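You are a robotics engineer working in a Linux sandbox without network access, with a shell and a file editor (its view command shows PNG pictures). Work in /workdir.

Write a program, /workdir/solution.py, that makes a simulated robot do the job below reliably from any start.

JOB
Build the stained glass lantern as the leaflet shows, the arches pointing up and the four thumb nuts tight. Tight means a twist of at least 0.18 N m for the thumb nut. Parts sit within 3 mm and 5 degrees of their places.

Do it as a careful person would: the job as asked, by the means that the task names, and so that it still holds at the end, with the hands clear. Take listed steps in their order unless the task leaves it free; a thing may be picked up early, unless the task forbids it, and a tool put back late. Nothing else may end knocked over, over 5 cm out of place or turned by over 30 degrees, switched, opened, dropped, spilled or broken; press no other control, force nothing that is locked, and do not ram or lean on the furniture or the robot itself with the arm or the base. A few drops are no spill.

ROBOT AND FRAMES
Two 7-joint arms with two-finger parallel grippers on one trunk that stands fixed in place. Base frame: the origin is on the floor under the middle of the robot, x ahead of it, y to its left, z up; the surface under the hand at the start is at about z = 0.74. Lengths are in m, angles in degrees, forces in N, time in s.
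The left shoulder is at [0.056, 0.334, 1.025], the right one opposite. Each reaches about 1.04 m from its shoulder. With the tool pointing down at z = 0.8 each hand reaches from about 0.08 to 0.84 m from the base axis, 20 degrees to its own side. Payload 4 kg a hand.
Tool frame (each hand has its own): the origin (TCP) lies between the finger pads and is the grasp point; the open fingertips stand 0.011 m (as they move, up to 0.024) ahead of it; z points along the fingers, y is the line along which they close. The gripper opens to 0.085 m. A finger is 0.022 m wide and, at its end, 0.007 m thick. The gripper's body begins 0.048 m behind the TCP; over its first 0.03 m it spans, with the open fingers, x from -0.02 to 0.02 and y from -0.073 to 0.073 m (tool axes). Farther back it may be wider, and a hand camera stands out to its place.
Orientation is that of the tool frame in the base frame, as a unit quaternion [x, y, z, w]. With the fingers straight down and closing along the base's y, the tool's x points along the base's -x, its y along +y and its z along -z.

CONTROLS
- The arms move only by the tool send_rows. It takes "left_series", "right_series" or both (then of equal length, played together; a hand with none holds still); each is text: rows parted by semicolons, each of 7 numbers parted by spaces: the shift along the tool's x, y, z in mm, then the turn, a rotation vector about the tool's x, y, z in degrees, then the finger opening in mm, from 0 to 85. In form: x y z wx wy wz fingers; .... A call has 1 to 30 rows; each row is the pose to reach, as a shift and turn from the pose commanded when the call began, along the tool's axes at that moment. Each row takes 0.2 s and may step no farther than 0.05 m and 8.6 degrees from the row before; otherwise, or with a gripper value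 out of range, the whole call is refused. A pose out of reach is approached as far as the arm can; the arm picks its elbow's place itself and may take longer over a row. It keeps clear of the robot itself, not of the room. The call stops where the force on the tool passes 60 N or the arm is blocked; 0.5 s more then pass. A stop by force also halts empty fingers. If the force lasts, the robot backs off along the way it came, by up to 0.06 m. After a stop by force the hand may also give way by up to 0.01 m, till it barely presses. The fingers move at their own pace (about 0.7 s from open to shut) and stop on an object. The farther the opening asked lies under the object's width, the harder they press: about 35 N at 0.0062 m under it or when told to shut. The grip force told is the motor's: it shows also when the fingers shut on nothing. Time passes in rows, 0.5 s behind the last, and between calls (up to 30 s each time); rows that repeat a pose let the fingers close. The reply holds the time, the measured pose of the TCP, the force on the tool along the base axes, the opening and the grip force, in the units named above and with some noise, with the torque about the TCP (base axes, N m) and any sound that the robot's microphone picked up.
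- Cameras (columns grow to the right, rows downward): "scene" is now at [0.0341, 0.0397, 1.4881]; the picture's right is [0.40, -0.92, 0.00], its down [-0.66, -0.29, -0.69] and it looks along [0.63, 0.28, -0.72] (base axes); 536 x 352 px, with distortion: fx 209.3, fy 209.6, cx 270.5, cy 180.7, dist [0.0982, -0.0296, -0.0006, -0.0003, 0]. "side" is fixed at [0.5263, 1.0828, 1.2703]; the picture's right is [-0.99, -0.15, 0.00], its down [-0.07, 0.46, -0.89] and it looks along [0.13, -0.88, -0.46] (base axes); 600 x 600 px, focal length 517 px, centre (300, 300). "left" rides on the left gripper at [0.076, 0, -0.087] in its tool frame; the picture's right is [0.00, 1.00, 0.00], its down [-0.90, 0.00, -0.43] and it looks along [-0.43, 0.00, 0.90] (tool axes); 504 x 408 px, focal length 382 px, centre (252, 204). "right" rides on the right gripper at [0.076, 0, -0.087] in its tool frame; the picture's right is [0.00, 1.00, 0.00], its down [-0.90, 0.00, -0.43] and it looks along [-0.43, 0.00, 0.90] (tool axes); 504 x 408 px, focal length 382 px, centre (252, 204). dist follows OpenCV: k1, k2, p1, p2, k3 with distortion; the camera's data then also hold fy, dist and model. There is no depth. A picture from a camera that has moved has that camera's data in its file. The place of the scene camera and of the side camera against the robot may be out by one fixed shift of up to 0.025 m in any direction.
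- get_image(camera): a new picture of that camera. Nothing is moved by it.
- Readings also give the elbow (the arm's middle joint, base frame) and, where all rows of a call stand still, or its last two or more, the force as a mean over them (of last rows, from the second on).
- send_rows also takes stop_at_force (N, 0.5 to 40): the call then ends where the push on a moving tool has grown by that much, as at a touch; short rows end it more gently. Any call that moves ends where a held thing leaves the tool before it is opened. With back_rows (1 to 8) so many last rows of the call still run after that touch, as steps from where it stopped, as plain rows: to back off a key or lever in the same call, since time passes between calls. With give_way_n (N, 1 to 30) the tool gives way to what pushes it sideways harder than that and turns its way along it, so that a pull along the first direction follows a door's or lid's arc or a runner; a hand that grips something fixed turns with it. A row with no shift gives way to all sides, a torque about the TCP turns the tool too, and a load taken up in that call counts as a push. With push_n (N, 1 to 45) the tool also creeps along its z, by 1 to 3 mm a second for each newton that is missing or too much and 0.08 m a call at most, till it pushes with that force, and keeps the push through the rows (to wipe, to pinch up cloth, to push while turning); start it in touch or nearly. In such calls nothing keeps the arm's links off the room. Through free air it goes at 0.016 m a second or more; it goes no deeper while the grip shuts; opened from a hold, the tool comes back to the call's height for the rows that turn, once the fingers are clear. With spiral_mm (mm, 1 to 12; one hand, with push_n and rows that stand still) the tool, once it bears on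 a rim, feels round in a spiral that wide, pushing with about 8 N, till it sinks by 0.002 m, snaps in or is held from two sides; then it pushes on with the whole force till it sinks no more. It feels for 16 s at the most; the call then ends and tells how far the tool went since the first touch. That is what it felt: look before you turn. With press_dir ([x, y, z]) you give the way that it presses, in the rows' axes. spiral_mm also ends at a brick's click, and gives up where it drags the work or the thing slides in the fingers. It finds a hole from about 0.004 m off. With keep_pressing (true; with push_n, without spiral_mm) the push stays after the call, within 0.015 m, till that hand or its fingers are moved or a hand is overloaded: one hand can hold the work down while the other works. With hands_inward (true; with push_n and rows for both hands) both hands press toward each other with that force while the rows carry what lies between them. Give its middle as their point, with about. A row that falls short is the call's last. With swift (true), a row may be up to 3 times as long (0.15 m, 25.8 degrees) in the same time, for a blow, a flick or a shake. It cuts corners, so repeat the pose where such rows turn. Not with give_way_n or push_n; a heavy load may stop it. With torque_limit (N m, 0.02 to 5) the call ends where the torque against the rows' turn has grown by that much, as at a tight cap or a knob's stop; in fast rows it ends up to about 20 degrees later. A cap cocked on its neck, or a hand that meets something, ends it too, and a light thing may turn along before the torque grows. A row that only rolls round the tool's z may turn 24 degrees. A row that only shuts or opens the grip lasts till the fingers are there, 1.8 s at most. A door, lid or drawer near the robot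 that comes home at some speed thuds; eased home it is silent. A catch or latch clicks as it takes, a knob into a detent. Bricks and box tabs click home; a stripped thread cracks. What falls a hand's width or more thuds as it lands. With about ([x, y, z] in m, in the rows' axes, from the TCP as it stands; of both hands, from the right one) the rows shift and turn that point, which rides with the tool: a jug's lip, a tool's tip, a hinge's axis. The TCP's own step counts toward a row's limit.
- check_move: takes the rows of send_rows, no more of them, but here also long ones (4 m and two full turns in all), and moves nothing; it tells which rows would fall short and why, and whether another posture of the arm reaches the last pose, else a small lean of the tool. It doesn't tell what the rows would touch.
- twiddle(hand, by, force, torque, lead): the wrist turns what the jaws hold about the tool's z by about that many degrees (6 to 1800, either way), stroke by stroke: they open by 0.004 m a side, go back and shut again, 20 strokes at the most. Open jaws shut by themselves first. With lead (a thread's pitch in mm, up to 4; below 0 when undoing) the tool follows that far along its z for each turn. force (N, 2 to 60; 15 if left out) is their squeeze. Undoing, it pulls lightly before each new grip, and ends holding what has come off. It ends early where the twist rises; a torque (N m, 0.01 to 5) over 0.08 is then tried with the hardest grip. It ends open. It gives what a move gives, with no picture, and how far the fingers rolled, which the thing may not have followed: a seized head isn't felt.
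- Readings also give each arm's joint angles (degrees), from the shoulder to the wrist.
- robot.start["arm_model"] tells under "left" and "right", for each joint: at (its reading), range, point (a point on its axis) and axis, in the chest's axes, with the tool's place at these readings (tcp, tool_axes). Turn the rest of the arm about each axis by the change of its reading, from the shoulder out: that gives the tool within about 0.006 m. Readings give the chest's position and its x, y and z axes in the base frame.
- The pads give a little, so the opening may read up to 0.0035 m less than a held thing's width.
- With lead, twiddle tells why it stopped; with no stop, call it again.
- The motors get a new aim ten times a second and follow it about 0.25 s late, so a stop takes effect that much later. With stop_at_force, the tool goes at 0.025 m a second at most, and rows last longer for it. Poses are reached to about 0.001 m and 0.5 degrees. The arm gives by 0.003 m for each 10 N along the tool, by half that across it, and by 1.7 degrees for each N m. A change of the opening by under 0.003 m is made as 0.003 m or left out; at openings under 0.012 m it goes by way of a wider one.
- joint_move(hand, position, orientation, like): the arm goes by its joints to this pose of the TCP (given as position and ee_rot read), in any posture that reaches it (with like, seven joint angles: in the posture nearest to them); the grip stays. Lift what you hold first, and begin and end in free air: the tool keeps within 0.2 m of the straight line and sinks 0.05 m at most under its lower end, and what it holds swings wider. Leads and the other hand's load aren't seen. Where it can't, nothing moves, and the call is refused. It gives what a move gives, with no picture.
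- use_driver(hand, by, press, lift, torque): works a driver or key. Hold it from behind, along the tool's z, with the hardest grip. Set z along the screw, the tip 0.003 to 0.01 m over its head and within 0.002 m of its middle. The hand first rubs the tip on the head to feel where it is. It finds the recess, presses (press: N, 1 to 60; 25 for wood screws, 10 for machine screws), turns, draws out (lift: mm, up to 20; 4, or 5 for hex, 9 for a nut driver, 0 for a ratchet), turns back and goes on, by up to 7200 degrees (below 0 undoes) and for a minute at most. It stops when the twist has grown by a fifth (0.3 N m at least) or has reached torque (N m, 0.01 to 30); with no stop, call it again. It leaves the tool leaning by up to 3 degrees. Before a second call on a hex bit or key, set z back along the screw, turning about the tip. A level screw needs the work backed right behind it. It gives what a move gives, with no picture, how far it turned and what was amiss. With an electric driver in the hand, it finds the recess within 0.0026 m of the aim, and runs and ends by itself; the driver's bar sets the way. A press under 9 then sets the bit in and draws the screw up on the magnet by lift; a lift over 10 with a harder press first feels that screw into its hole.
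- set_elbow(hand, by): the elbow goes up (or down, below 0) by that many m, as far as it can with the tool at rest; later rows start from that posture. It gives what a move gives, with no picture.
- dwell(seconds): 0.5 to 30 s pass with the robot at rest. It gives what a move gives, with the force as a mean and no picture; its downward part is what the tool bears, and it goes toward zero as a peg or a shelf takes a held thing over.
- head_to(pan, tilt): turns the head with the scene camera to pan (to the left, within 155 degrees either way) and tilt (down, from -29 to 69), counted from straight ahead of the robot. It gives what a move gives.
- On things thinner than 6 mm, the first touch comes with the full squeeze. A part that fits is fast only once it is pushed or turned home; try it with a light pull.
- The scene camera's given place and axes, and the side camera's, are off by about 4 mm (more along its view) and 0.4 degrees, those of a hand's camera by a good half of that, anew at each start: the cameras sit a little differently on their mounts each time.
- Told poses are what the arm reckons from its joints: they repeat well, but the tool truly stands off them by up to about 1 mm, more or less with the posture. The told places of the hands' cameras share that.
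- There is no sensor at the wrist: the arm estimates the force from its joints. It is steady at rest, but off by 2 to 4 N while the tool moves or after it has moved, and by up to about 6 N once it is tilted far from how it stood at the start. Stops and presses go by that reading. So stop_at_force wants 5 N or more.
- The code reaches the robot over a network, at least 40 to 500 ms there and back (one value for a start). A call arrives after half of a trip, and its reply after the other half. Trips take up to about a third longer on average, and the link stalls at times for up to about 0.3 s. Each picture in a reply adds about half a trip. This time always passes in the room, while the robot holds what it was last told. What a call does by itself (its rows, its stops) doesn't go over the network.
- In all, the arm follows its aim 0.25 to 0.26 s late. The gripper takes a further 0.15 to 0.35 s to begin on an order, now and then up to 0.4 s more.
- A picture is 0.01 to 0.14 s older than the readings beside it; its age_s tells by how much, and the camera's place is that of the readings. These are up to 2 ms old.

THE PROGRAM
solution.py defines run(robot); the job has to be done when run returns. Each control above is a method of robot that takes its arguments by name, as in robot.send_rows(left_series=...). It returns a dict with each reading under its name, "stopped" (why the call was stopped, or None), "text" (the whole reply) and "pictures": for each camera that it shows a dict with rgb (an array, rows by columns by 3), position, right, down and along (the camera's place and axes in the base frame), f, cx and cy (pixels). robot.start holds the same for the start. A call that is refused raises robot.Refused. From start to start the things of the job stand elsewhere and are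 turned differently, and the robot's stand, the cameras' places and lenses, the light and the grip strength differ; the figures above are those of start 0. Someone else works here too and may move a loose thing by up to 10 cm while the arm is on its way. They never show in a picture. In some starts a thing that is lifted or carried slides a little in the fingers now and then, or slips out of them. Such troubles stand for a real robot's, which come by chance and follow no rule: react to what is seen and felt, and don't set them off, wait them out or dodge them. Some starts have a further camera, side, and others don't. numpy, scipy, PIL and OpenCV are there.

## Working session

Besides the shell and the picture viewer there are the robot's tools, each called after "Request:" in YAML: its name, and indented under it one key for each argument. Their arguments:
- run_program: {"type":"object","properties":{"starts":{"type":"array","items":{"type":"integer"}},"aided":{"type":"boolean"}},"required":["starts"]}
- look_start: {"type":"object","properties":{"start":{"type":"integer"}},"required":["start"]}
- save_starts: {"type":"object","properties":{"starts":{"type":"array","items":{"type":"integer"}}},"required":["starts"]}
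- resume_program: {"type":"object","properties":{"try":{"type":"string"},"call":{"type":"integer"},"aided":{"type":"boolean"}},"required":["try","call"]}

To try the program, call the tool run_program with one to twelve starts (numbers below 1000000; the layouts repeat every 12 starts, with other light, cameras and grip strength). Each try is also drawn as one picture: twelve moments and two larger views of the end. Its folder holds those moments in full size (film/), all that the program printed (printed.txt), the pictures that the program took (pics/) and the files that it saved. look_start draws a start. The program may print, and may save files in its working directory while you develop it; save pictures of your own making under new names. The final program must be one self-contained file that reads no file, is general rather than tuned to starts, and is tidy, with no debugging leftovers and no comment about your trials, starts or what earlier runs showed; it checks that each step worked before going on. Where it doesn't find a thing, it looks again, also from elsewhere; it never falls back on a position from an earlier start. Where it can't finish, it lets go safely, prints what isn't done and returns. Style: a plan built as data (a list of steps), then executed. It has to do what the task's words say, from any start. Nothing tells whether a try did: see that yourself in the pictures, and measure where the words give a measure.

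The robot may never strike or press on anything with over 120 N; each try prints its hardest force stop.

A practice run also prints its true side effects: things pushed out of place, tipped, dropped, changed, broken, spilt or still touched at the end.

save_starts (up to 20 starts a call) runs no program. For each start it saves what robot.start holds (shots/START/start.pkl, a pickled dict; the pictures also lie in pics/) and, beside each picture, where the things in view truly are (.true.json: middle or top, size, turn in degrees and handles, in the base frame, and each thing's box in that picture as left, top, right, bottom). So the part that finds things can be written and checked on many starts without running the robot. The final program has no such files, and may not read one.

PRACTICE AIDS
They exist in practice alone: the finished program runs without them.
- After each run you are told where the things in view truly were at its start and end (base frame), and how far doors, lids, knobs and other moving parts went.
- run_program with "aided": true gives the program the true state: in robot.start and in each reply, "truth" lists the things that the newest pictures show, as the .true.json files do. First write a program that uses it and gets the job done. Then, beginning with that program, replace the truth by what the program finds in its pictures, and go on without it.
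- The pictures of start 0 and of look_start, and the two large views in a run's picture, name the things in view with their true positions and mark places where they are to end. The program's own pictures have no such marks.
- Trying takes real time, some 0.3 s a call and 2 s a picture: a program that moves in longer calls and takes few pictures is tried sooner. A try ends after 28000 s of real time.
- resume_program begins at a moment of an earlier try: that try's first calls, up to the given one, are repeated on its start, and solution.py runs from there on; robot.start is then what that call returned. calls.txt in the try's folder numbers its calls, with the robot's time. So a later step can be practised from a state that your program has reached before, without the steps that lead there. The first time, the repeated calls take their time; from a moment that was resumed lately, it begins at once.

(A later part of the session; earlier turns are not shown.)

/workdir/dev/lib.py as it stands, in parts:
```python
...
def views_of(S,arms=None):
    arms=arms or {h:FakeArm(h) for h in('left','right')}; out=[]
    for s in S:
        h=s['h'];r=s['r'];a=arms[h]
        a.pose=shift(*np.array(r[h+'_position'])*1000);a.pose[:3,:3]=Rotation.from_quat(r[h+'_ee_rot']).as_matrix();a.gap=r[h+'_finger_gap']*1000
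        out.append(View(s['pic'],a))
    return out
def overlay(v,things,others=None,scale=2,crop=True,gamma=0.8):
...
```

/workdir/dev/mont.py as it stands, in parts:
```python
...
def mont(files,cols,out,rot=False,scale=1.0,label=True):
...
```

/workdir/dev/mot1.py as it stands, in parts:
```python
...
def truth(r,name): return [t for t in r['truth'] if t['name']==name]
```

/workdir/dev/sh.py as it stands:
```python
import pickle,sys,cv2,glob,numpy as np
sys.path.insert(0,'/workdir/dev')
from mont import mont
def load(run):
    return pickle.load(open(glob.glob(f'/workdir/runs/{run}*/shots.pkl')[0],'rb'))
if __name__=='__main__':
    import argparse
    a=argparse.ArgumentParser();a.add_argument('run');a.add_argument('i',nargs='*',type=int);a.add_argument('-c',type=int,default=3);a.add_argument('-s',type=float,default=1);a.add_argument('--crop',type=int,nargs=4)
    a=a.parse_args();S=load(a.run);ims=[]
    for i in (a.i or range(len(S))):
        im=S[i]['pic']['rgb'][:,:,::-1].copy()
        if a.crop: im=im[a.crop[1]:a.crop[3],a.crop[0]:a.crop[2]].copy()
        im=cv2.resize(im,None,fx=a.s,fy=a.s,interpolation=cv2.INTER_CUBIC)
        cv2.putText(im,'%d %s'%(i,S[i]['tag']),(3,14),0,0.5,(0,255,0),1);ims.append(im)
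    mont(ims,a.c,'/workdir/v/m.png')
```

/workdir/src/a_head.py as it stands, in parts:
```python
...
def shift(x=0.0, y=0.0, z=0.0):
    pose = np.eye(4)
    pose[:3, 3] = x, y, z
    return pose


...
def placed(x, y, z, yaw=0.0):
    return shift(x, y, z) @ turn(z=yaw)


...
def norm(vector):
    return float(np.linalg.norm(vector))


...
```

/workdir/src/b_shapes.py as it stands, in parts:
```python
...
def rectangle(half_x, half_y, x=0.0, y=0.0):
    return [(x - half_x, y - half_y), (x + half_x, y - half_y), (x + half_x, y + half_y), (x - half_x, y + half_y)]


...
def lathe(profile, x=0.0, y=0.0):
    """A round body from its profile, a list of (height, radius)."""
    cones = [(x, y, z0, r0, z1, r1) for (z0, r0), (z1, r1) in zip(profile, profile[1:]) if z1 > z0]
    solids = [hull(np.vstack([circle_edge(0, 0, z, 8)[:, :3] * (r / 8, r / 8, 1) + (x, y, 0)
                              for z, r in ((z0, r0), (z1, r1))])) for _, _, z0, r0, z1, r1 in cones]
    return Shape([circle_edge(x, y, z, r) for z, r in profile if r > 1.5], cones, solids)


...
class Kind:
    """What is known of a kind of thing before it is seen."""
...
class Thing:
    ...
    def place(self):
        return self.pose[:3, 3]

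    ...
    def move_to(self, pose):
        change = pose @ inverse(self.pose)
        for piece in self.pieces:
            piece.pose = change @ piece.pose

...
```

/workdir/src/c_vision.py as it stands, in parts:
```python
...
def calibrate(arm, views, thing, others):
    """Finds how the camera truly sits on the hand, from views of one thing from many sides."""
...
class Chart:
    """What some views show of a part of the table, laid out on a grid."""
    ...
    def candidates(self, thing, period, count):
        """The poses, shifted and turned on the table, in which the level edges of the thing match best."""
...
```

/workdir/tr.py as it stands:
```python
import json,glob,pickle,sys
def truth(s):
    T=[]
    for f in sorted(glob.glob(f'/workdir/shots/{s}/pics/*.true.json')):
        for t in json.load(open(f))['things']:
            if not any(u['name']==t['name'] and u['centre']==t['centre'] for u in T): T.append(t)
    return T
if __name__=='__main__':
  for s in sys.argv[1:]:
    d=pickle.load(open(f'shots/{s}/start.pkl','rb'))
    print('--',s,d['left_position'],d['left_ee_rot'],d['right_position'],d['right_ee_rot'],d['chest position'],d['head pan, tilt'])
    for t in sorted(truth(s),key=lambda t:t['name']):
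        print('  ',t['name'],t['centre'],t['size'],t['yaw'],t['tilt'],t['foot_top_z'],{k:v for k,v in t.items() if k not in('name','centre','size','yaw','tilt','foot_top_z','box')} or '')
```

Request:
run_program:
  starts: [0,1,2,3,4,5,6,7,8,9,10,11]

```text
start 0: the program ran to its end; ended at 22 s after 19 calls; force stops 0; side effects: none; picture: runs/009_start0/film.png
truly, at the start (base frame, m): lantern base middle [0.647, 0.197, 0.807], turned -2.0 degrees; corner post middle [0.44, 0.192, 0.801], turned -74.0 degrees; corner post middle [0.458, 0.128, 0.801], turned -74.0 degrees; corner post middle [0.504, 0.21, 0.801], turned -74.0 degrees; corner post middle [0.522, 0.146, 0.801], turned -74.0 degrees; candle middle [0.838, 0.111, 0.765], turned -135.0 degrees; blue pane middle [0.739, 0.372, 0.798], turned -89.0 degrees; red pane middle [0.635, 0.37, 0.798], turned -89.0 degrees; green pane middle [0.791, 0.372, 0.798], turned -89.0 degrees; yellow pane middle [0.687, 0.371, 0.798], turned -89.0 degrees; crown plate middle [0.516, 0.487, 0.749], turned 42.0 degrees; lantern roof middle [0.43, -0.003, 0.775], turned 76.0 degrees; thumb nut middle [0.617, -0.135, 0.754], turned -166.0 degrees; thumb nut middle [0.692, -0.001, 0.754], turned -74.0 degrees; thumb nut middle [0.565, -0.113, 0.754], turned 105.0 degrees; thumb nut middle [0.567, -0.192, 0.754], turned -144.0 degrees
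truly, at the end (base frame, m): lantern base middle [0.647, 0.197, 0.807], turned -2.0 degrees; corner post middle [0.44, 0.192, 0.801], turned -74.0 degrees; corner post middle [0.458, 0.128, 0.801], turned -74.0 degrees; corner post middle [0.504, 0.21, 0.801], turned -74.0 degrees; corner post middle [0.522, 0.146, 0.801], turned -74.0 degrees; candle middle [0.838, 0.111, 0.765], turned -135.0 degrees; blue pane middle [0.739, 0.372, 0.798], turned -89.0 degrees; red pane middle [0.635, 0.37, 0.798], turned -89.0 degrees; green pane middle [0.791, 0.372, 0.798], turned -89.0 degrees; yellow pane middle [0.687, 0.371, 0.798], turned -89.0 degrees; crown plate middle [0.516, 0.487, 0.749], turned 42.0 degrees; lantern roof middle [0.43, -0.003, 0.775], turned 76.0 degrees; thumb nut middle [0.617, -0.135, 0.754], turned -166.0 degrees; thumb nut middle [0.692, -0.001, 0.754], turned -74.0 degrees; thumb nut middle [0.565, -0.113, 0.754], turned 105.0 degrees; thumb nut middle [0.567, -0.192, 0.754], turned -144.0 degrees

start 1: the program ran to its end; ended at 21 s after 19 calls; force stops 0; side effects: none; picture: runs/009_start1/film.png
truly, at the start (base frame, m): lantern base middle [0.558, 0.102, 0.807], turned -53.0 degrees; corner post middle [0.519, -0.073, 0.801], turned -84.0 degrees; corner post middle [0.526, -0.139, 0.801], turned -84.0 degrees; corner post middle [0.585, -0.066, 0.801], turned -84.0 degrees; corner post middle [0.591, -0.132, 0.801], turned -84.0 degrees; candle middle [0.883, -0.064, 0.765], turned -90.0 degrees; blue pane middle [0.662, 0.268, 0.798], turned -91.0 degrees; red pane middle [0.558, 0.269, 0.798], turned -91.0 degrees; green pane middle [0.714, 0.267, 0.798], turned -91.0 degrees; yellow pane middle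 [0.61, 0.268, 0.798], turned -91.0 degrees; crown plate middle [0.586, 0.454, 0.749], turned -65.0 degrees; lantern roof middle [0.601, -0.238, 0.775], turned 71.0 degrees; thumb nut middle [0.702, -0.075, 0.754], turned -20.0 degrees; thumb nut middle [0.707, -0.248, 0.754], turned -116.0 degrees; thumb nut middle [0.698, 0.145, 0.754], turned -106.0 degrees; thumb nut middle [0.821, -0.09, 0.754], turned -29.0 degrees
truly, at the end (base frame, m): lantern base middle [0.558, 0.102, 0.807], turned -53.0 degrees; corner post middle [0.519, -0.073, 0.801], turned -84.0 degrees; corner post middle [0.526, -0.139, 0.801], turned -84.0 degrees; corner post middle [0.585, -0.066, 0.801], turned -84.0 degrees; corner post middle [0.591, -0.132, 0.801], turned -84.0 degrees; candle middle [0.883, -0.064, 0.765], turned -90.0 degrees; blue pane middle [0.662, 0.268, 0.798], turned -91.0 degrees; red pane middle [0.558, 0.269, 0.798], turned -91.0 degrees; green pane middle [0.714, 0.267, 0.798], turned -91.0 degrees; yellow pane middle [0.61, 0.268, 0.798], turned -91.0 degrees; crown plate middle [0.586, 0.454, 0.749], turned -65.0 degrees; lantern roof middle [0.601, -0.238, 0.775], turned 71.0 degrees; thumb nut middle [0.702, -0.075, 0.754], turned -20.0 degrees; thumb nut middle [0.707, -0.248, 0.754], turned -116.0 degrees; thumb nut middle [0.698, 0.145, 0.754], turned -106.0 degrees; thumb nut middle [0.821, -0.09, 0.754], turned -29.0 degrees

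start 2: the program ran to its end; ended at 22 s after 19 calls; force stops 0; side effects: none; picture: runs/009_start2/film.png
truly, at the start (base frame, m): lantern base middle [0.602, 0.212, 0.807], turned 10.0 degrees; corner post middle [0.54, 0.058, 0.801], turned -73.0 degrees; corner post middle [0.559, -0.005, 0.801], turned -73.0 degrees; corner post middle [0.603, 0.077, 0.801], turned -73.0 degrees; corner post middle [0.622, 0.014, 0.801], turned -73.0 degrees; candle middle [0.763, -0.012, 0.765], turned -76.0 degrees; blue pane middle [0.653, 0.367, 0.798], turned -91.0 degrees; red pane middle [0.55, 0.369, 0.798], turned -91.0 degrees; green pane middle [0.705, 0.366, 0.798], turned -91.0 degrees; yellow pane middle [0.601, 0.368, 0.798], turned -91.0 degrees; crown plate middle [0.611, 0.505, 0.749], turned 171.0 degrees; lantern roof middle [0.752, 0.189, 0.775], turned -179.0 degrees; thumb nut middle [0.742, 0.086, 0.754], turned 73.0 degrees; thumb nut middle [0.871, -0.04, 0.754], turned 23.0 degrees; thumb nut middle [0.488, 0.314, 0.754], turned -11.0 degrees; thumb nut middle [0.532, -0.181, 0.754], turned 180.0 degrees
truly, at the end (base frame, m): lantern base middle [0.602, 0.212, 0.807], turned 10.0 degrees; corner post middle [0.54, 0.058, 0.801], turned -73.0 degrees; corner post middle [0.559, -0.005, 0.801], turned -73.0 degrees; corner post middle [0.603, 0.077, 0.801], turned -73.0 degrees; corner post middle [0.622, 0.014, 0.801], turned -73.0 degrees; candle middle [0.763, -0.012, 0.765], turned -76.0 degrees; blue pane middle [0.653, 0.367, 0.798], turned -91.0 degrees; red pane middle [0.55, 0.369, 0.798], turned -91.0 degrees; green pane middle [0.705, 0.366, 0.798], turned -91.0 degrees; yellow pane middle [0.601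, 0.368, 0.798], turned -91.0 degrees; crown plate middle [0.611, 0.505, 0.749], turned 171.0 degrees; lantern roof middle [0.752, 0.189, 0.775], turned -179.0 degrees; thumb nut middle [0.742, 0.086, 0.754], turned 73.0 degrees; thumb nut middle [0.871, -0.04, 0.754], turned 23.0 degrees; thumb nut middle [0.488, 0.314, 0.754], turned -11.0 degrees; thumb nut middle [0.532, -0.181, 0.754], turned 180.0 degrees

start 3: the program ran to its end; ended at 18 s after 19 calls; force stops 0; side effects: none; picture: runs/009_start3/film.png
truly, at the start (base frame, m): lantern base middle [0.601, 0.153, 0.807], turned -147.0 degrees; corner post middle [0.561, 0.001, 0.801], turned -104.0 degrees; corner post middle [0.545, -0.064, 0.801], turned -104.0 degrees; corner post middle [0.625, -0.015, 0.801], turned -104.0 degrees; corner post middle [0.609, -0.079, 0.801], turned -104.0 degrees; candle middle [0.914, -0.114, 0.765], turned -38.0 degrees; blue pane middle [0.703, 0.315, 0.798], turned -90.0 degrees; red pane middle [0.599, 0.315, 0.798], turned -90.0 degrees; green pane middle [0.755, 0.315, 0.798], turned -90.0 degrees; yellow pane middle [0.651, 0.315, 0.798], turned -90.0 degrees; crown plate middle [0.545, 0.504, 0.749], turned -20.0 degrees; lantern roof middle [0.805, 0.134, 0.775], turned -171.0 degrees; thumb nut middle [0.671, -0.16, 0.754], turned -98.0 degrees; thumb nut middle [0.763, -0.001, 0.754], turned 145.0 degrees; thumb nut middle [0.724, -0.21, 0.754], turned 94.0 degrees; thumb nut middle [0.596, -0.269, 0.754], turned 161.0 degrees
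truly, at the end (base frame, m): lantern base middle [0.601, 0.153, 0.807], turned -147.0 degrees; corner post middle [0.561, 0.001, 0.801], turned -104.0 degrees; corner post middle [0.545, -0.064, 0.801], turned -104.0 degrees; corner post middle [0.625, -0.015, 0.801], turned -104.0 degrees; corner post middle [0.609, -0.079, 0.801], turned -104.0 degrees; candle middle [0.914, -0.114, 0.765], turned -38.0 degrees; blue pane middle [0.703, 0.315, 0.798], turned -90.0 degrees; red pane middle [0.599, 0.315, 0.798], turned -90.0 degrees; green pane middle [0.755, 0.315, 0.798], turned -90.0 degrees; yellow pane middle [0.651, 0.315, 0.798], turned -90.0 degrees; crown plate middle [0.545, 0.504, 0.749], turned -20.0 degrees; lantern roof middle [0.805, 0.134, 0.775], turned -171.0 degrees; thumb nut middle [0.671, -0.16, 0.754], turned -98.0 degrees; thumb nut middle [0.763, -0.001, 0.754], turned 145.0 degrees; thumb nut middle [0.724, -0.21, 0.754], turned 94.0 degrees; thumb nut middle [0.596, -0.269, 0.754], turned 161.0 degrees

start 4: the program ran to its end; ended at 19 s after 19 calls; force stops 0; side effects: none; picture: runs/009_start4/film.png
truly, at the start (base frame, m): lantern base middle [0.512, 0.059, 0.807], turned -77.0 degrees; corner post middle [0.636, -0.045, 0.801], turned -91.0 degrees; corner post middle [0.635, -0.111, 0.801], turned -91.0 degrees; corner post middle [0.702, -0.046, 0.801], turned -91.0 degrees; corner post middle [0.701, -0.112, 0.801], turned -91.0 degrees; candle middle [0.528, -0.124, 0.765], turned -164.0 degrees; blue pane middle [0.622, 0.251, 0.798], turned -68.0 degrees; red pane middle [0.526, 0.212, 0.798], turned -68.0 degrees; green pane middle [0.67, 0.271, 0.798], turned -68.0 degrees; yellow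 pane middle [0.574, 0.232, 0.798], turned -68.0 degrees; crown plate middle [0.794, 0.312, 0.749], turned -82.0 degrees; lantern roof middle [0.804, -0.034, 0.775], turned 109.0 degrees; thumb nut middle [0.493, -0.236, 0.754], turned 108.0 degrees; thumb nut middle [0.665, -0.179, 0.754], turned 149.0 degrees; thumb nut middle [0.63, 0.125, 0.754], turned -108.0 degrees; thumb nut middle [0.593, -0.29, 0.754], turned -15.0 degrees
truly, at the end (base frame, m): lantern base middle [0.512, 0.059, 0.807], turned -77.0 degrees; corner post middle [0.636, -0.045, 0.801], turned -91.0 degrees; corner post middle [0.635, -0.111, 0.801], turned -91.0 degrees; corner post middle [0.702, -0.046, 0.801], turned -91.0 degrees; corner post middle [0.701, -0.112, 0.801], turned -91.0 degrees; candle middle [0.528, -0.124, 0.765], turned -164.0 degrees; blue pane middle [0.622, 0.251, 0.798], turned -68.0 degrees; red pane middle [0.526, 0.212, 0.798], turned -68.0 degrees; green pane middle [0.67, 0.271, 0.798], turned -68.0 degrees; yellow pane middle [0.574, 0.232, 0.798], turned -68.0 degrees; crown plate middle [0.794, 0.312, 0.749], turned -82.0 degrees; lantern roof middle [0.804, -0.034, 0.775], turned 109.0 degrees; thumb nut middle [0.493, -0.236, 0.754], turned 108.0 degrees; thumb nut middle [0.665, -0.179, 0.754], turned 149.0 degrees; thumb nut middle [0.63, 0.125, 0.754], turned -108.0 degrees; thumb nut middle [0.593, -0.29, 0.754], turned -15.0 degrees

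start 5: the program ran to its end; ended at 17 s after 19 calls; force stops 0; side effects: none; picture: runs/009_start5/film.png
truly, at the start (base frame, m): lantern base middle [0.728, 0.154, 0.807], turned 5.0 degrees; corner post middle [0.636, 0.019, 0.801], turned -81.0 degrees; corner post middle [0.646, -0.046, 0.801], turned -81.0 degrees; corner post middle [0.701, 0.029, 0.801], turned -81.0 degrees; corner post middle [0.711, -0.036, 0.801], turned -81.0 degrees; candle middle [0.561, 0.084, 0.765], turned 58.0 degrees; blue pane middle [0.718, 0.317, 0.798], turned -97.0 degrees; red pane middle [0.615, 0.329, 0.798], turned -97.0 degrees; green pane middle [0.77, 0.311, 0.798], turned -97.0 degrees; yellow pane middle [0.666, 0.323, 0.798], turned -97.0 degrees; crown plate middle [0.806, 0.481, 0.749], turned -107.0 degrees; lantern roof middle [0.881, -0.035, 0.775], turned -163.0 degrees; thumb nut middle [0.444, -0.052, 0.754], turned 3.0 degrees; thumb nut middle [0.377, -0.051, 0.754], turned -56.0 degrees; thumb nut middle [0.525, -0.144, 0.754], turned 66.0 degrees; thumb nut middle [0.453, 0.063, 0.754], turned -128.0 degrees
truly, at the end (base frame, m): lantern base middle [0.728, 0.154, 0.807], turned 5.0 degrees; corner post middle [0.636, 0.019, 0.801], turned -81.0 degrees; corner post middle [0.646, -0.046, 0.801], turned -81.0 degrees; corner post middle [0.701, 0.029, 0.801], turned -81.0 degrees; corner post middle [0.711, -0.036, 0.801], turned -81.0 degrees; candle middle [0.561, 0.084, 0.765], turned 58.0 degrees; blue pane middle [0.718, 0.317, 0.798], turned -97.0 degrees; red pane middle [0.615, 0.329, 0.798], turned -97.0 degrees; green pane middle [0.77, 0.311, 0.798], turned -97.0 degrees; yellow pane middle [0.666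, 0.323, 0.798], turned -97.0 degrees; crown plate middle [0.806, 0.481, 0.749], turned -107.0 degrees; lantern roof middle [0.881, -0.035, 0.775], turned -163.0 degrees; thumb nut middle [0.444, -0.052, 0.754], turned 3.0 degrees; thumb nut middle [0.377, -0.051, 0.754], turned -56.0 degrees; thumb nut middle [0.525, -0.144, 0.754], turned 66.0 degrees; thumb nut middle [0.453, 0.063, 0.754], turned -128.0 degrees

start 6: the program ran to its end; ended at 22 s after 19 calls; force stops 0; side effects: none; picture: runs/009_start6/film.png
truly, at the start (base frame, m): lantern base middle [0.658, 0.055, 0.807], turned 175.0 degrees; corner post middle [0.604, -0.07, 0.801], turned -92.0 degrees; corner post middle [0.602, -0.136, 0.801], turned -92.0 degrees; corner post middle [0.67, -0.072, 0.801], turned -92.0 degrees; corner post middle [0.668, -0.138, 0.801], turned -92.0 degrees; candle middle [0.812, -0.047, 0.765], turned -27.0 degrees; blue pane middle [0.664, 0.232, 0.798], turned -87.0 degrees; red pane middle [0.56, 0.227, 0.798], turned -87.0 degrees; green pane middle [0.716, 0.234, 0.798], turned -87.0 degrees; yellow pane middle [0.612, 0.229, 0.798], turned -87.0 degrees; crown plate middle [0.847, 0.398, 0.749], turned 179.0 degrees; lantern roof middle [0.859, -0.144, 0.775], turned 167.0 degrees; thumb nut middle [0.74, -0.221, 0.754], turned -23.0 degrees; thumb nut middle [0.51, -0.134, 0.754], turned 98.0 degrees; thumb nut middle [0.993, -0.201, 0.754], turned -20.0 degrees; thumb nut middle [0.759, -0.145, 0.754], turned 60.0 degrees
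truly, at the end (base frame, m): lantern base middle [0.658, 0.055, 0.807], turned 175.0 degrees; corner post middle [0.604, -0.07, 0.801], turned -92.0 degrees; corner post middle [0.602, -0.136, 0.801], turned -92.0 degrees; corner post middle [0.67, -0.072, 0.801], turned -92.0 degrees; corner post middle [0.668, -0.138, 0.801], turned -92.0 degrees; candle middle [0.812, -0.047, 0.765], turned -27.0 degrees; blue pane middle [0.664, 0.232, 0.798], turned -87.0 degrees; red pane middle [0.56, 0.227, 0.798], turned -87.0 degrees; green pane middle [0.716, 0.234, 0.798], turned -87.0 degrees; yellow pane middle [0.612, 0.229, 0.798], turned -87.0 degrees; crown plate middle [0.847, 0.398, 0.749], turned 179.0 degrees; lantern roof middle [0.859, -0.144, 0.775], turned 167.0 degrees; thumb nut middle [0.74, -0.221, 0.754], turned -23.0 degrees; thumb nut middle [0.51, -0.134, 0.754], turned 98.0 degrees; thumb nut middle [0.993, -0.201, 0.754], turned -20.0 degrees; thumb nut middle [0.759, -0.145, 0.754], turned 60.0 degrees

start 7: the program ran to its end; ended at 19 s after 19 calls; force stops 0; side effects: none; picture: runs/009_start7/film.png
truly, at the start (base frame, m): lantern base middle [0.675, 0.168, 0.807], turned -87.0 degrees; corner post middle [0.621, 0.025, 0.801], turned -107.0 degrees; corner post middle [0.602, -0.038, 0.801], turned -107.0 degrees; corner post middle [0.684, 0.006, 0.801], turned -107.0 degrees; corner post middle [0.665, -0.057, 0.801], turned -107.0 degrees; candle middle [0.774, -0.032, 0.765], turned 148.0 degrees; blue pane middle [0.683, 0.336, 0.798], turned -80.0 degrees; red pane middle [0.581, 0.318, 0.798], turned -80.0 degrees; green pane middle [0.734, 0.345, 0.798], turned -80.0 degrees; yellow pane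 middle [0.632, 0.327, 0.798], turned -80.0 degrees; crown plate middle [0.743, 0.524, 0.749], turned -131.0 degrees; lantern roof middle [0.826, 0.168, 0.775], turned -18.0 degrees; thumb nut middle [0.544, 0.214, 0.754], turned 13.0 degrees; thumb nut middle [0.572, -0.121, 0.754], turned -103.0 degrees; thumb nut middle [0.537, -0.059, 0.754], turned -64.0 degrees; thumb nut middle [0.457, 0.092, 0.754], turned -146.0 degrees
truly, at the end (base frame, m): lantern base middle [0.675, 0.168, 0.807], turned -87.0 degrees; corner post middle [0.621, 0.025, 0.801], turned -107.0 degrees; corner post middle [0.602, -0.038, 0.801], turned -107.0 degrees; corner post middle [0.684, 0.006, 0.801], turned -107.0 degrees; corner post middle [0.665, -0.057, 0.801], turned -107.0 degrees; candle middle [0.774, -0.032, 0.765], turned 148.0 degrees; blue pane middle [0.683, 0.336, 0.798], turned -80.0 degrees; red pane middle [0.581, 0.318, 0.798], turned -80.0 degrees; green pane middle [0.734, 0.345, 0.798], turned -80.0 degrees; yellow pane middle [0.632, 0.327, 0.798], turned -80.0 degrees; crown plate middle [0.743, 0.524, 0.749], turned -131.0 degrees; lantern roof middle [0.826, 0.168, 0.775], turned -18.0 degrees; thumb nut middle [0.544, 0.214, 0.754], turned 13.0 degrees; thumb nut middle [0.572, -0.121, 0.754], turned -103.0 degrees; thumb nut middle [0.537, -0.059, 0.754], turned -64.0 degrees; thumb nut middle [0.457, 0.092, 0.754], turned -146.0 degrees

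start 8: the program ran to its end; ended at 16 s after 19 calls; force stops 0; side effects: none; picture: runs/009_start8/film.png
truly, at the start (base frame, m): lantern base middle [0.652, 0.002, 0.807], turned 164.0 degrees; corner post middle [0.613, -0.126, 0.801], turned -88.0 degrees; corner post middle [0.615, -0.192, 0.801], turned -88.0 degrees; corner post middle [0.679, -0.124, 0.801], turned -88.0 degrees; corner post middle [0.68, -0.19, 0.801], turned -88.0 degrees; candle middle [0.745, -0.14, 0.765], turned 20.0 degrees; blue pane middle [0.718, 0.158, 0.798], turned -88.0 degrees; red pane middle [0.614, 0.154, 0.798], turned -88.0 degrees; green pane middle [0.77, 0.16, 0.798], turned -88.0 degrees; yellow pane middle [0.666, 0.156, 0.798], turned -88.0 degrees; crown plate middle [0.74, 0.341, 0.749], turned -86.0 degrees; lantern roof middle [0.719, -0.341, 0.775], turned -172.0 degrees; thumb nut middle [0.489, 0.075, 0.754], turned -96.0 degrees; thumb nut middle [0.434, -0.228, 0.754], turned -64.0 degrees; thumb nut middle [0.905, -0.303, 0.754], turned 98.0 degrees; thumb nut middle [0.51, -0.187, 0.754], turned 126.0 degrees
truly, at the end (base frame, m): lantern base middle [0.652, 0.002, 0.807], turned 164.0 degrees; corner post middle [0.613, -0.126, 0.801], turned -88.0 degrees; corner post middle [0.615, -0.192, 0.801], turned -88.0 degrees; corner post middle [0.679, -0.124, 0.801], turned -88.0 degrees; corner post middle [0.68, -0.19, 0.801], turned -88.0 degrees; candle middle [0.745, -0.14, 0.765], turned 20.0 degrees; blue pane middle [0.718, 0.158, 0.798], turned -88.0 degrees; red pane middle [0.614, 0.154, 0.798], turned -88.0 degrees; green pane middle [0.77, 0.16, 0.798], turned -88.0 degrees; yellow pane middle [0.666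, 0.156, 0.798], turned -88.0 degrees; crown plate middle [0.74, 0.341, 0.749], turned -86.0 degrees; lantern roof middle [0.719, -0.341, 0.775], turned -172.0 degrees; thumb nut middle [0.489, 0.075, 0.754], turned -96.0 degrees; thumb nut middle [0.434, -0.228, 0.754], turned -64.0 degrees; thumb nut middle [0.905, -0.303, 0.754], turned 98.0 degrees; thumb nut middle [0.51, -0.187, 0.754], turned 126.0 degrees

start 9: the program ran to its end; ended at 17 s after 19 calls; force stops 0; side effects: none; picture: runs/009_start9/film.png
truly, at the start (base frame, m): lantern base middle [0.596, 0.057, 0.807], turned -89.0 degrees; corner post middle [0.441, -0.079, 0.801], turned -94.0 degrees; corner post middle [0.437, -0.145, 0.801], turned -94.0 degrees; corner post middle [0.507, -0.084, 0.801], turned -94.0 degrees; corner post middle [0.502, -0.149, 0.801], turned -94.0 degrees; candle middle [0.727, -0.162, 0.765], turned 49.0 degrees; blue pane middle [0.702, 0.219, 0.798], turned -92.0 degrees; red pane middle [0.598, 0.223, 0.798], turned -92.0 degrees; green pane middle [0.754, 0.217, 0.798], turned -92.0 degrees; yellow pane middle [0.65, 0.221, 0.798], turned -92.0 degrees; crown plate middle [0.424, 0.259, 0.749], turned -114.0 degrees; lantern roof middle [0.678, -0.287, 0.775], turned -49.0 degrees; thumb nut middle [0.81, -0.088, 0.754], turned 167.0 degrees; thumb nut middle [0.487, -0.22, 0.754], turned -119.0 degrees; thumb nut middle [0.669, -0.068, 0.754], turned 134.0 degrees; thumb nut middle [0.649, -0.13, 0.754], turned -122.0 degrees
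truly, at the end (base frame, m): lantern base middle [0.596, 0.057, 0.807], turned -89.0 degrees; corner post middle [0.441, -0.079, 0.801], turned -94.0 degrees; corner post middle [0.437, -0.145, 0.801], turned -94.0 degrees; corner post middle [0.507, -0.084, 0.801], turned -94.0 degrees; corner post middle [0.502, -0.149, 0.801], turned -94.0 degrees; candle middle [0.727, -0.162, 0.765], turned 49.0 degrees; blue pane middle [0.702, 0.219, 0.798], turned -92.0 degrees; red pane middle [0.598, 0.223, 0.798], turned -92.0 degrees; green pane middle [0.754, 0.217, 0.798], turned -92.0 degrees; yellow pane middle [0.65, 0.221, 0.798], turned -92.0 degrees; crown plate middle [0.424, 0.259, 0.749], turned -114.0 degrees; lantern roof middle [0.678, -0.287, 0.775], turned -49.0 degrees; thumb nut middle [0.81, -0.088, 0.754], turned 167.0 degrees; thumb nut middle [0.487, -0.22, 0.754], turned -119.0 degrees; thumb nut middle [0.669, -0.068, 0.754], turned 134.0 degrees; thumb nut middle [0.649, -0.13, 0.754], turned -122.0 degrees

start 10: the program ran to its end; ended at 18 s after 19 calls; force stops 0; side effects: none; picture: runs/009_start10/film.png
truly, at the start (base frame, m): lantern base middle [0.548, 0.075, 0.807], turned 93.0 degrees; corner post middle [0.516, -0.066, 0.801], turned -111.0 degrees; corner post middle [0.492, -0.128, 0.801], turned -111.0 degrees; corner post middle [0.577, -0.09, 0.801], turned -111.0 degrees; corner post middle [0.553, -0.152, 0.801], turned -111.0 degrees; candle middle [0.705, -0.071, 0.765], turned 178.0 degrees; blue pane middle [0.653, 0.215, 0.798], turned -90.0 degrees; red pane middle [0.549, 0.215, 0.798], turned -90.0 degrees; green pane middle [0.705, 0.215, 0.798], turned -90.0 degrees; yellow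 pane middle [0.601, 0.215, 0.798], turned -90.0 degrees; crown plate middle [0.546, 0.413, 0.749], turned -156.0 degrees; lantern roof middle [0.821, 0.011, 0.775], turned -64.0 degrees; thumb nut middle [0.708, -0.244, 0.754], turned -61.0 degrees; thumb nut middle [0.58, -0.292, 0.754], turned 143.0 degrees; thumb nut middle [0.882, -0.123, 0.754], turned 153.0 degrees; thumb nut middle [0.694, 0.027, 0.754], turned 66.0 degrees
truly, at the end (base frame, m): lantern base middle [0.548, 0.075, 0.807], turned 93.0 degrees; corner post middle [0.516, -0.066, 0.801], turned -111.0 degrees; corner post middle [0.492, -0.128, 0.801], turned -111.0 degrees; corner post middle [0.577, -0.09, 0.801], turned -111.0 degrees; corner post middle [0.553, -0.152, 0.801], turned -111.0 degrees; candle middle [0.705, -0.071, 0.765], turned 178.0 degrees; blue pane middle [0.653, 0.215, 0.798], turned -90.0 degrees; red pane middle [0.549, 0.215, 0.798], turned -90.0 degrees; green pane middle [0.705, 0.215, 0.798], turned -90.0 degrees; yellow pane middle [0.601, 0.215, 0.798], turned -90.0 degrees; crown plate middle [0.546, 0.413, 0.749], turned -156.0 degrees; lantern roof middle [0.821, 0.011, 0.775], turned -64.0 degrees; thumb nut middle [0.708, -0.244, 0.754], turned -61.0 degrees; thumb nut middle [0.58, -0.292, 0.754], turned 143.0 degrees; thumb nut middle [0.882, -0.123, 0.754], turned 153.0 degrees; thumb nut middle [0.694, 0.027, 0.754], turned 66.0 degrees

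start 11: the program ran to its end; ended at 17 s after 19 calls; force stops 0; side effects: none; picture: runs/009_start11/film.png
truly, at the start (base frame, m): lantern base middle [0.652, 0.144, 0.807], turned -75.0 degrees; corner post middle [0.564, -0.017, 0.801], turned -94.0 degrees; corner post middle [0.56, -0.082, 0.801], turned -94.0 degrees; corner post middle [0.63, -0.021, 0.801], turned -94.0 degrees; corner post middle [0.626, -0.087, 0.801], turned -94.0 degrees; candle middle [0.526, -0.164, 0.765], turned -106.0 degrees; blue pane middle [0.666, 0.325, 0.798], turned -86.0 degrees; red pane middle [0.562, 0.317, 0.798], turned -86.0 degrees; green pane middle [0.717, 0.328, 0.798], turned -86.0 degrees; yellow pane middle [0.614, 0.321, 0.798], turned -86.0 degrees; crown plate middle [0.503, 0.483, 0.749], turned -3.0 degrees; lantern roof middle [0.805, 0.019, 0.775], turned 160.0 degrees; thumb nut middle [0.905, -0.057, 0.754], turned 24.0 degrees; thumb nut middle [0.498, 0.1, 0.754], turned 31.0 degrees; thumb nut middle [0.659, -0.151, 0.754], turned 108.0 degrees; thumb nut middle [0.741, -0.148, 0.754], turned 15.0 degrees
truly, at the end (base frame, m): lantern base middle [0.652, 0.144, 0.807], turned -75.0 degrees; corner post middle [0.564, -0.017, 0.801], turned -94.0 degrees; corner post middle [0.56, -0.082, 0.801], turned -94.0 degrees; corner post middle [0.63, -0.021, 0.801], turned -94.0 degrees; corner post middle [0.626, -0.087, 0.801], turned -94.0 degrees; candle middle [0.526, -0.164, 0.765], turned -106.0 degrees; blue pane middle [0.666, 0.325, 0.798], turned -86.0 degrees; red pane middle [0.562, 0.317, 0.798], turned -86.0 degrees; green pane middle [0.717, 0.328, 0.798], turned -86.0 degrees; yellow pane middle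 [0.614, 0.321, 0.798], turned -86.0 degrees; crown plate middle [0.503, 0.483, 0.749], turned -3.0 degrees; lantern roof middle [0.805, 0.019, 0.775], turned 160.0 degrees; thumb nut middle [0.905, -0.057, 0.754], turned 24.0 degrees; thumb nut middle [0.498, 0.1, 0.754], turned 31.0 degrees; thumb nut middle [0.659, -0.151, 0.754], turned 108.0 degrees; thumb nut middle [0.741, -0.148, 0.754], turned 15.0 degrees
```

```bash
cd /workdir; cat > /tmp/t2.py <<'E'
exec(open('/workdir/dev/lib.py').read())
def fresh(kind):
    t=Thing(kind,shift(z=TABLE))
    if kind is HOLDER: t.riders=[Thing(POST,shift(x,y,TABLE+6)) for x,y in rectangle(33,33)]
    if kind is RACK: t.riders=[Thing(PANE,shift(0,y,TABLE+6)) for y in (-78,-26,26,78)]
    return t
NM={BASE:'lantern base',HOLDER:'corner post',RACK:'pane',CROWN:'crown plate',ROOF:'lantern roof',CANDLE:'candle',NUT:'thumb nut'}
for s in map(int,sys.argv[1:]):
    V=views_of(load(f'009_start{s}/'[:-1]+('' if s!=1 else '/../009_start1')) if 0 else pickle.load(open(f'/workdir/runs/009_start{s}/shots.pkl','rb')))
    ch=Chart(V,(280,-520),(1140,720)); known=[]; t0=time.time(); line=f'{s}:'
    for kind in NM:
        T=np.array([t['centre'][:2] for t in truth(s) if NM[kind] in t['name']])*1000
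        if kind in(HOLDER,RACK): T=T.mean(0)[None]
        good=[];bad=[];new=[]
        for p in ch.candidates(fresh(kind),kind.period,4 if kind is not NUT else 16):
            sc=ch.last; t=fresh(kind); t.move_to(p)
            if any(norm(k.place-t.place)<{RACK:55,BASE:70,HOLDER:60,CROWN:60,ROOF:36,CANDLE:19}.get(k.kind,10) for k in known): continue
            su=fit(t,V,known,widths=(6,4,3))
            e=np.linalg.norm(T-t.place[:2],axis=1).min()
            if e<8: good.append((sc,su,e)); new.append(t)
            else: bad.append((sc,su))
        known+=[p for t in new[:len(T)] for p in t.pieces]
        line+=f' {kind.name[:4]} {len(good)}[{min([g[0] for g in good[:len(T)]],default=0):.2f},{min([g[1] for g in good[:len(T)]],default=0):.2f},e{max([g[2] for g in good[:len(T)]],default=0):.1f}|{max([g[0] for g in bad],default=0):.2f},{max([g[1] for g in bad],default=0):.2f}]'
    print(line,round(time.time()-t0))
E
python3 /tmp/t2.py 0 1 2 3 4 5 & python3 /tmp/t2.py 6 7 8 9 10 11; wait
```

```text
0: base 1[0.52,0.75,e3.3|0.23,0.21] post 1[0.22,0.69,e2.8|0.11,0.14] pane 1[0.57,0.76,e2.5|0.44,0.54] crow 1[0.57,0.80,e2.2|0.21,0.20] roof 1[0.57,0.86,e3.9|0.26,0.36] cand 1[0.71,0.66,e5.2|0.48,0.31] thum 4[0.63,0.76,e4.7|0.28,0.41] 12
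1: base 1[0.52,0.90,e2.1|0.23,0.22] post 1[0.21,0.79,e2.0|0.11,0.19] pane 1[0.56,0.87,e2.7|0.42,0.65] crow 1[0.56,0.92,e2.5|0.18,0.34] roof 1[0.58,0.85,e2.4|0.21,0.37] cand 1[0.85,0.68,e2.5|0.42,0.36] thum 4[0.62,0.79,e2.3|0.23,0.39] 13
2: base 1[0.44,0.74,e5.3|0.25,0.16] post 1[0.18,0.52,e2.3|0.11,0.14] pane 1[0.54,0.74,e5.6|0.39,0.57] crow 1[0.51,0.79,e5.8|0.24,0.18] roof 1[0.45,0.56,e5.3|0.32,0.40] cand 1[0.60,0.40,e2.3|0.44,0.26] thum 4[0.42,0.57,e5.5|0.27,0.45] 13
3: base 1[0.49,0.83,e2.0|0.23,0.22] post 1[0.24,0.67,e2.7|0.11,0.15] pane 1[0.57,0.72,e2.5|0.43,0.51] crow 1[0.58,0.79,e2.1|0.20,0.28] roof 1[0.57,0.73,e2.2|0.26,0.34] cand 1[0.85,0.42,e3.3|0.43,0.31] thum 4[0.66,0.67,e3.7|0.29,0.40] 13
4: base 1[0.48,0.49,e1.5|0.26,0.13] post 1[0.19,0.68,e2.7|0.12,0.15] pane 1[0.54,0.69,e3.2|0.42,0.50] crow 1[0.56,0.72,e3.0|0.28,0.26] roof 1[0.48,0.38,e1.5|0.30,0.45] cand 1[0.87,0.71,e2.5|0.44,0.39] thum 4[0.62,0.57,e3.3|0.25,0.57] 13
5: base 1[0.47,0.68,e1.7|0.23,0.13] post 1[0.20,0.57,e2.0|0.10,0.15] pane 1[0.52,0.69,e0.7|0.40,0.49] crow 1[0.57,0.72,e1.1|0.18,0.32] roof 1[0.52,0.71,e2.0|0.19,0.37] cand 1[0.84,0.48,e1.7|0.43,0.35] thum 4[0.60,0.72,e4.3|0.21,0.38] 13
6: base 1[0.40,0.59,e1.3|0.23,0.25] post 1[0.20,0.67,e2.8|0.11,0.25] pane 1[0.53,0.57,e3.3|0.39,0.42] crow 1[0.56,0.69,e3.4|0.24,0.32] roof 1[0.53,0.77,e3.2|0.27,1.00] cand 1[0.73,0.48,e2.9|0.46,0.26] thum 4[0.47,0.68,e4.4|0.21,0.44] 13
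7: base 1[0.52,0.82,e3.1|0.24,0.27] post 1[0.20,0.52,e1.5|0.10,0.14] pane 1[0.53,0.79,e2.6|0.40,0.57] crow 1[0.56,0.84,e2.8|0.21,0.38] roof 1[0.49,0.72,e2.7|0.23,0.35] cand 1[0.74,0.46,e2.4|0.40,0.32] thum 4[0.66,0.51,e2.5|0.22,0.43] 13
8: base 1[0.49,0.70,e3.7|0.24,0.21] post 1[0.19,0.70,e3.4|0.11,0.14] pane 1[0.54,0.47,e2.0|0.40,0.37] crow 1[0.58,0.79,e2.0|0.22,0.22] roof 1[0.57,0.67,e2.7|0.28,0.43] cand 1[0.75,0.54,e3.5|0.43,0.32] thum 4[0.51,0.64,e3.4|0.24,0.37] 13
9: base 1[0.49,0.52,e1.9|0.21,0.19] post 1[0.20,0.79,e0.7|0.12,0.14] pane 1[0.60,0.60,e1.4|0.49,0.43] crow 1[0.56,0.71,e1.8|0.00,0.00] roof 1[0.49,0.78,e0.4|0.24,0.27] cand 1[0.69,0.65,e0.3|0.39,0.33] thum 4[0.56,0.68,e1.6|0.22,0.40] 13
10: base 1[0.47,0.70,e0.9|0.20,0.22] post 1[0.20,0.82,e1.6|0.13,0.14] pane 1[0.61,0.77,e1.6|0.46,0.56] crow 1[0.52,0.88,e1.7|0.00,0.00] roof 1[0.46,0.51,e1.7|0.21,0.34] cand 1[0.86,0.66,e1.6|0.41,0.39] thum 4[0.55,0.50,e2.0|0.22,0.42] 13
11: base 1[0.50,0.79,e2.9|0.22,0.19] post 1[0.23,0.72,e3.2|0.12,0.30] pane 1[0.54,0.70,e3.1|0.40,0.51] crow 1[0.53,0.69,e3.8|0.22,0.18] roof 1[0.55,0.69,e3.2|0.29,0.33] cand 1[0.85,0.63,e3.8|0.45,0.31] thum 4[0.48,0.57,e4.4|0.27,0.48] 13
```

```bash
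cd /workdir; cat > /tmp/t3.py <<'E'
exec(open('/workdir/dev/lib.py').read())
S=load('005_start10');V=views_of(S); t=Thing(BASE,placed(548,75,740,93)); calibrate(V[0].arm,V[:9],t,[])
ims=[]
c=Thing(CANDLE,placed(705,-71,740)); 
for h in (42,44,45,46,48,50):
  for r in (18.5,19):
    k=Kind('c',lathe([(0,r),(h,r)]),0); c=Thing(k,placed(705,-70,740)); s=fit(c,[V[22],V[16],V[15]],[],spread=(10,10,.1,0,0,0),widths=(10,6,4,2,1.5)); print(h,r,round(s,2),c.place)
c=Thing(Kind('c',lathe([(0,19),(45,19)]),0),placed(705,-70,740));fit(c,[V[22],V[16],V[15]],[],widths=(10,6,4,2,1.5))
ims.append(overlay(V[22],[c],scale=5))
r=Thing(ROOF,placed(821,11,740)); print(fit(r,[V[23],V[22]],[],widths=(10,6,4,2,1.5)),r.place); ims.append(overlay(V[23],[r],scale=3.5))
n=Thing(NUT,placed(708,-244,740)); print(fit(n,[V[20],V[21]],[],widths=(10,6,4,2,1.5)),n.place); ims.append(overlay(V[21],[n],scale=6))
mont(ims,3,'/workdir/v/m.png')
E
python3 /tmp/t3.py
```

```text
42 18.5 0.24 [705.54 -69.81 740.01]
42 19 0.25 [706.45 -69.21 740.  ]
44 18.5 0.25 [712.28 -69.81 740.01]
44 19 0.28 [712.81 -69.43 740.01]
45 18.5 0.23 [710.48 -69.88 740.  ]
45 19 0.27 [711.61 -69.44 740.01]
46 18.5 0.27 [709.08 -69.98 740.01]
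46 19 0.32 [710.01 -69.44 740.01]
48 18.5 0.34 [706.83 -69.85 740.01]
48 19 0.38 [707.44 -69.38 740.01]
50 18.5 0.4 [704.77 -69.2  739.99]
50 19 0.48 [705.29 -69.51 740.  ]
0.6584269662921348 [819.21  11.4  743.03]
1.0 [ 715.22 -243.05  740.23]
```

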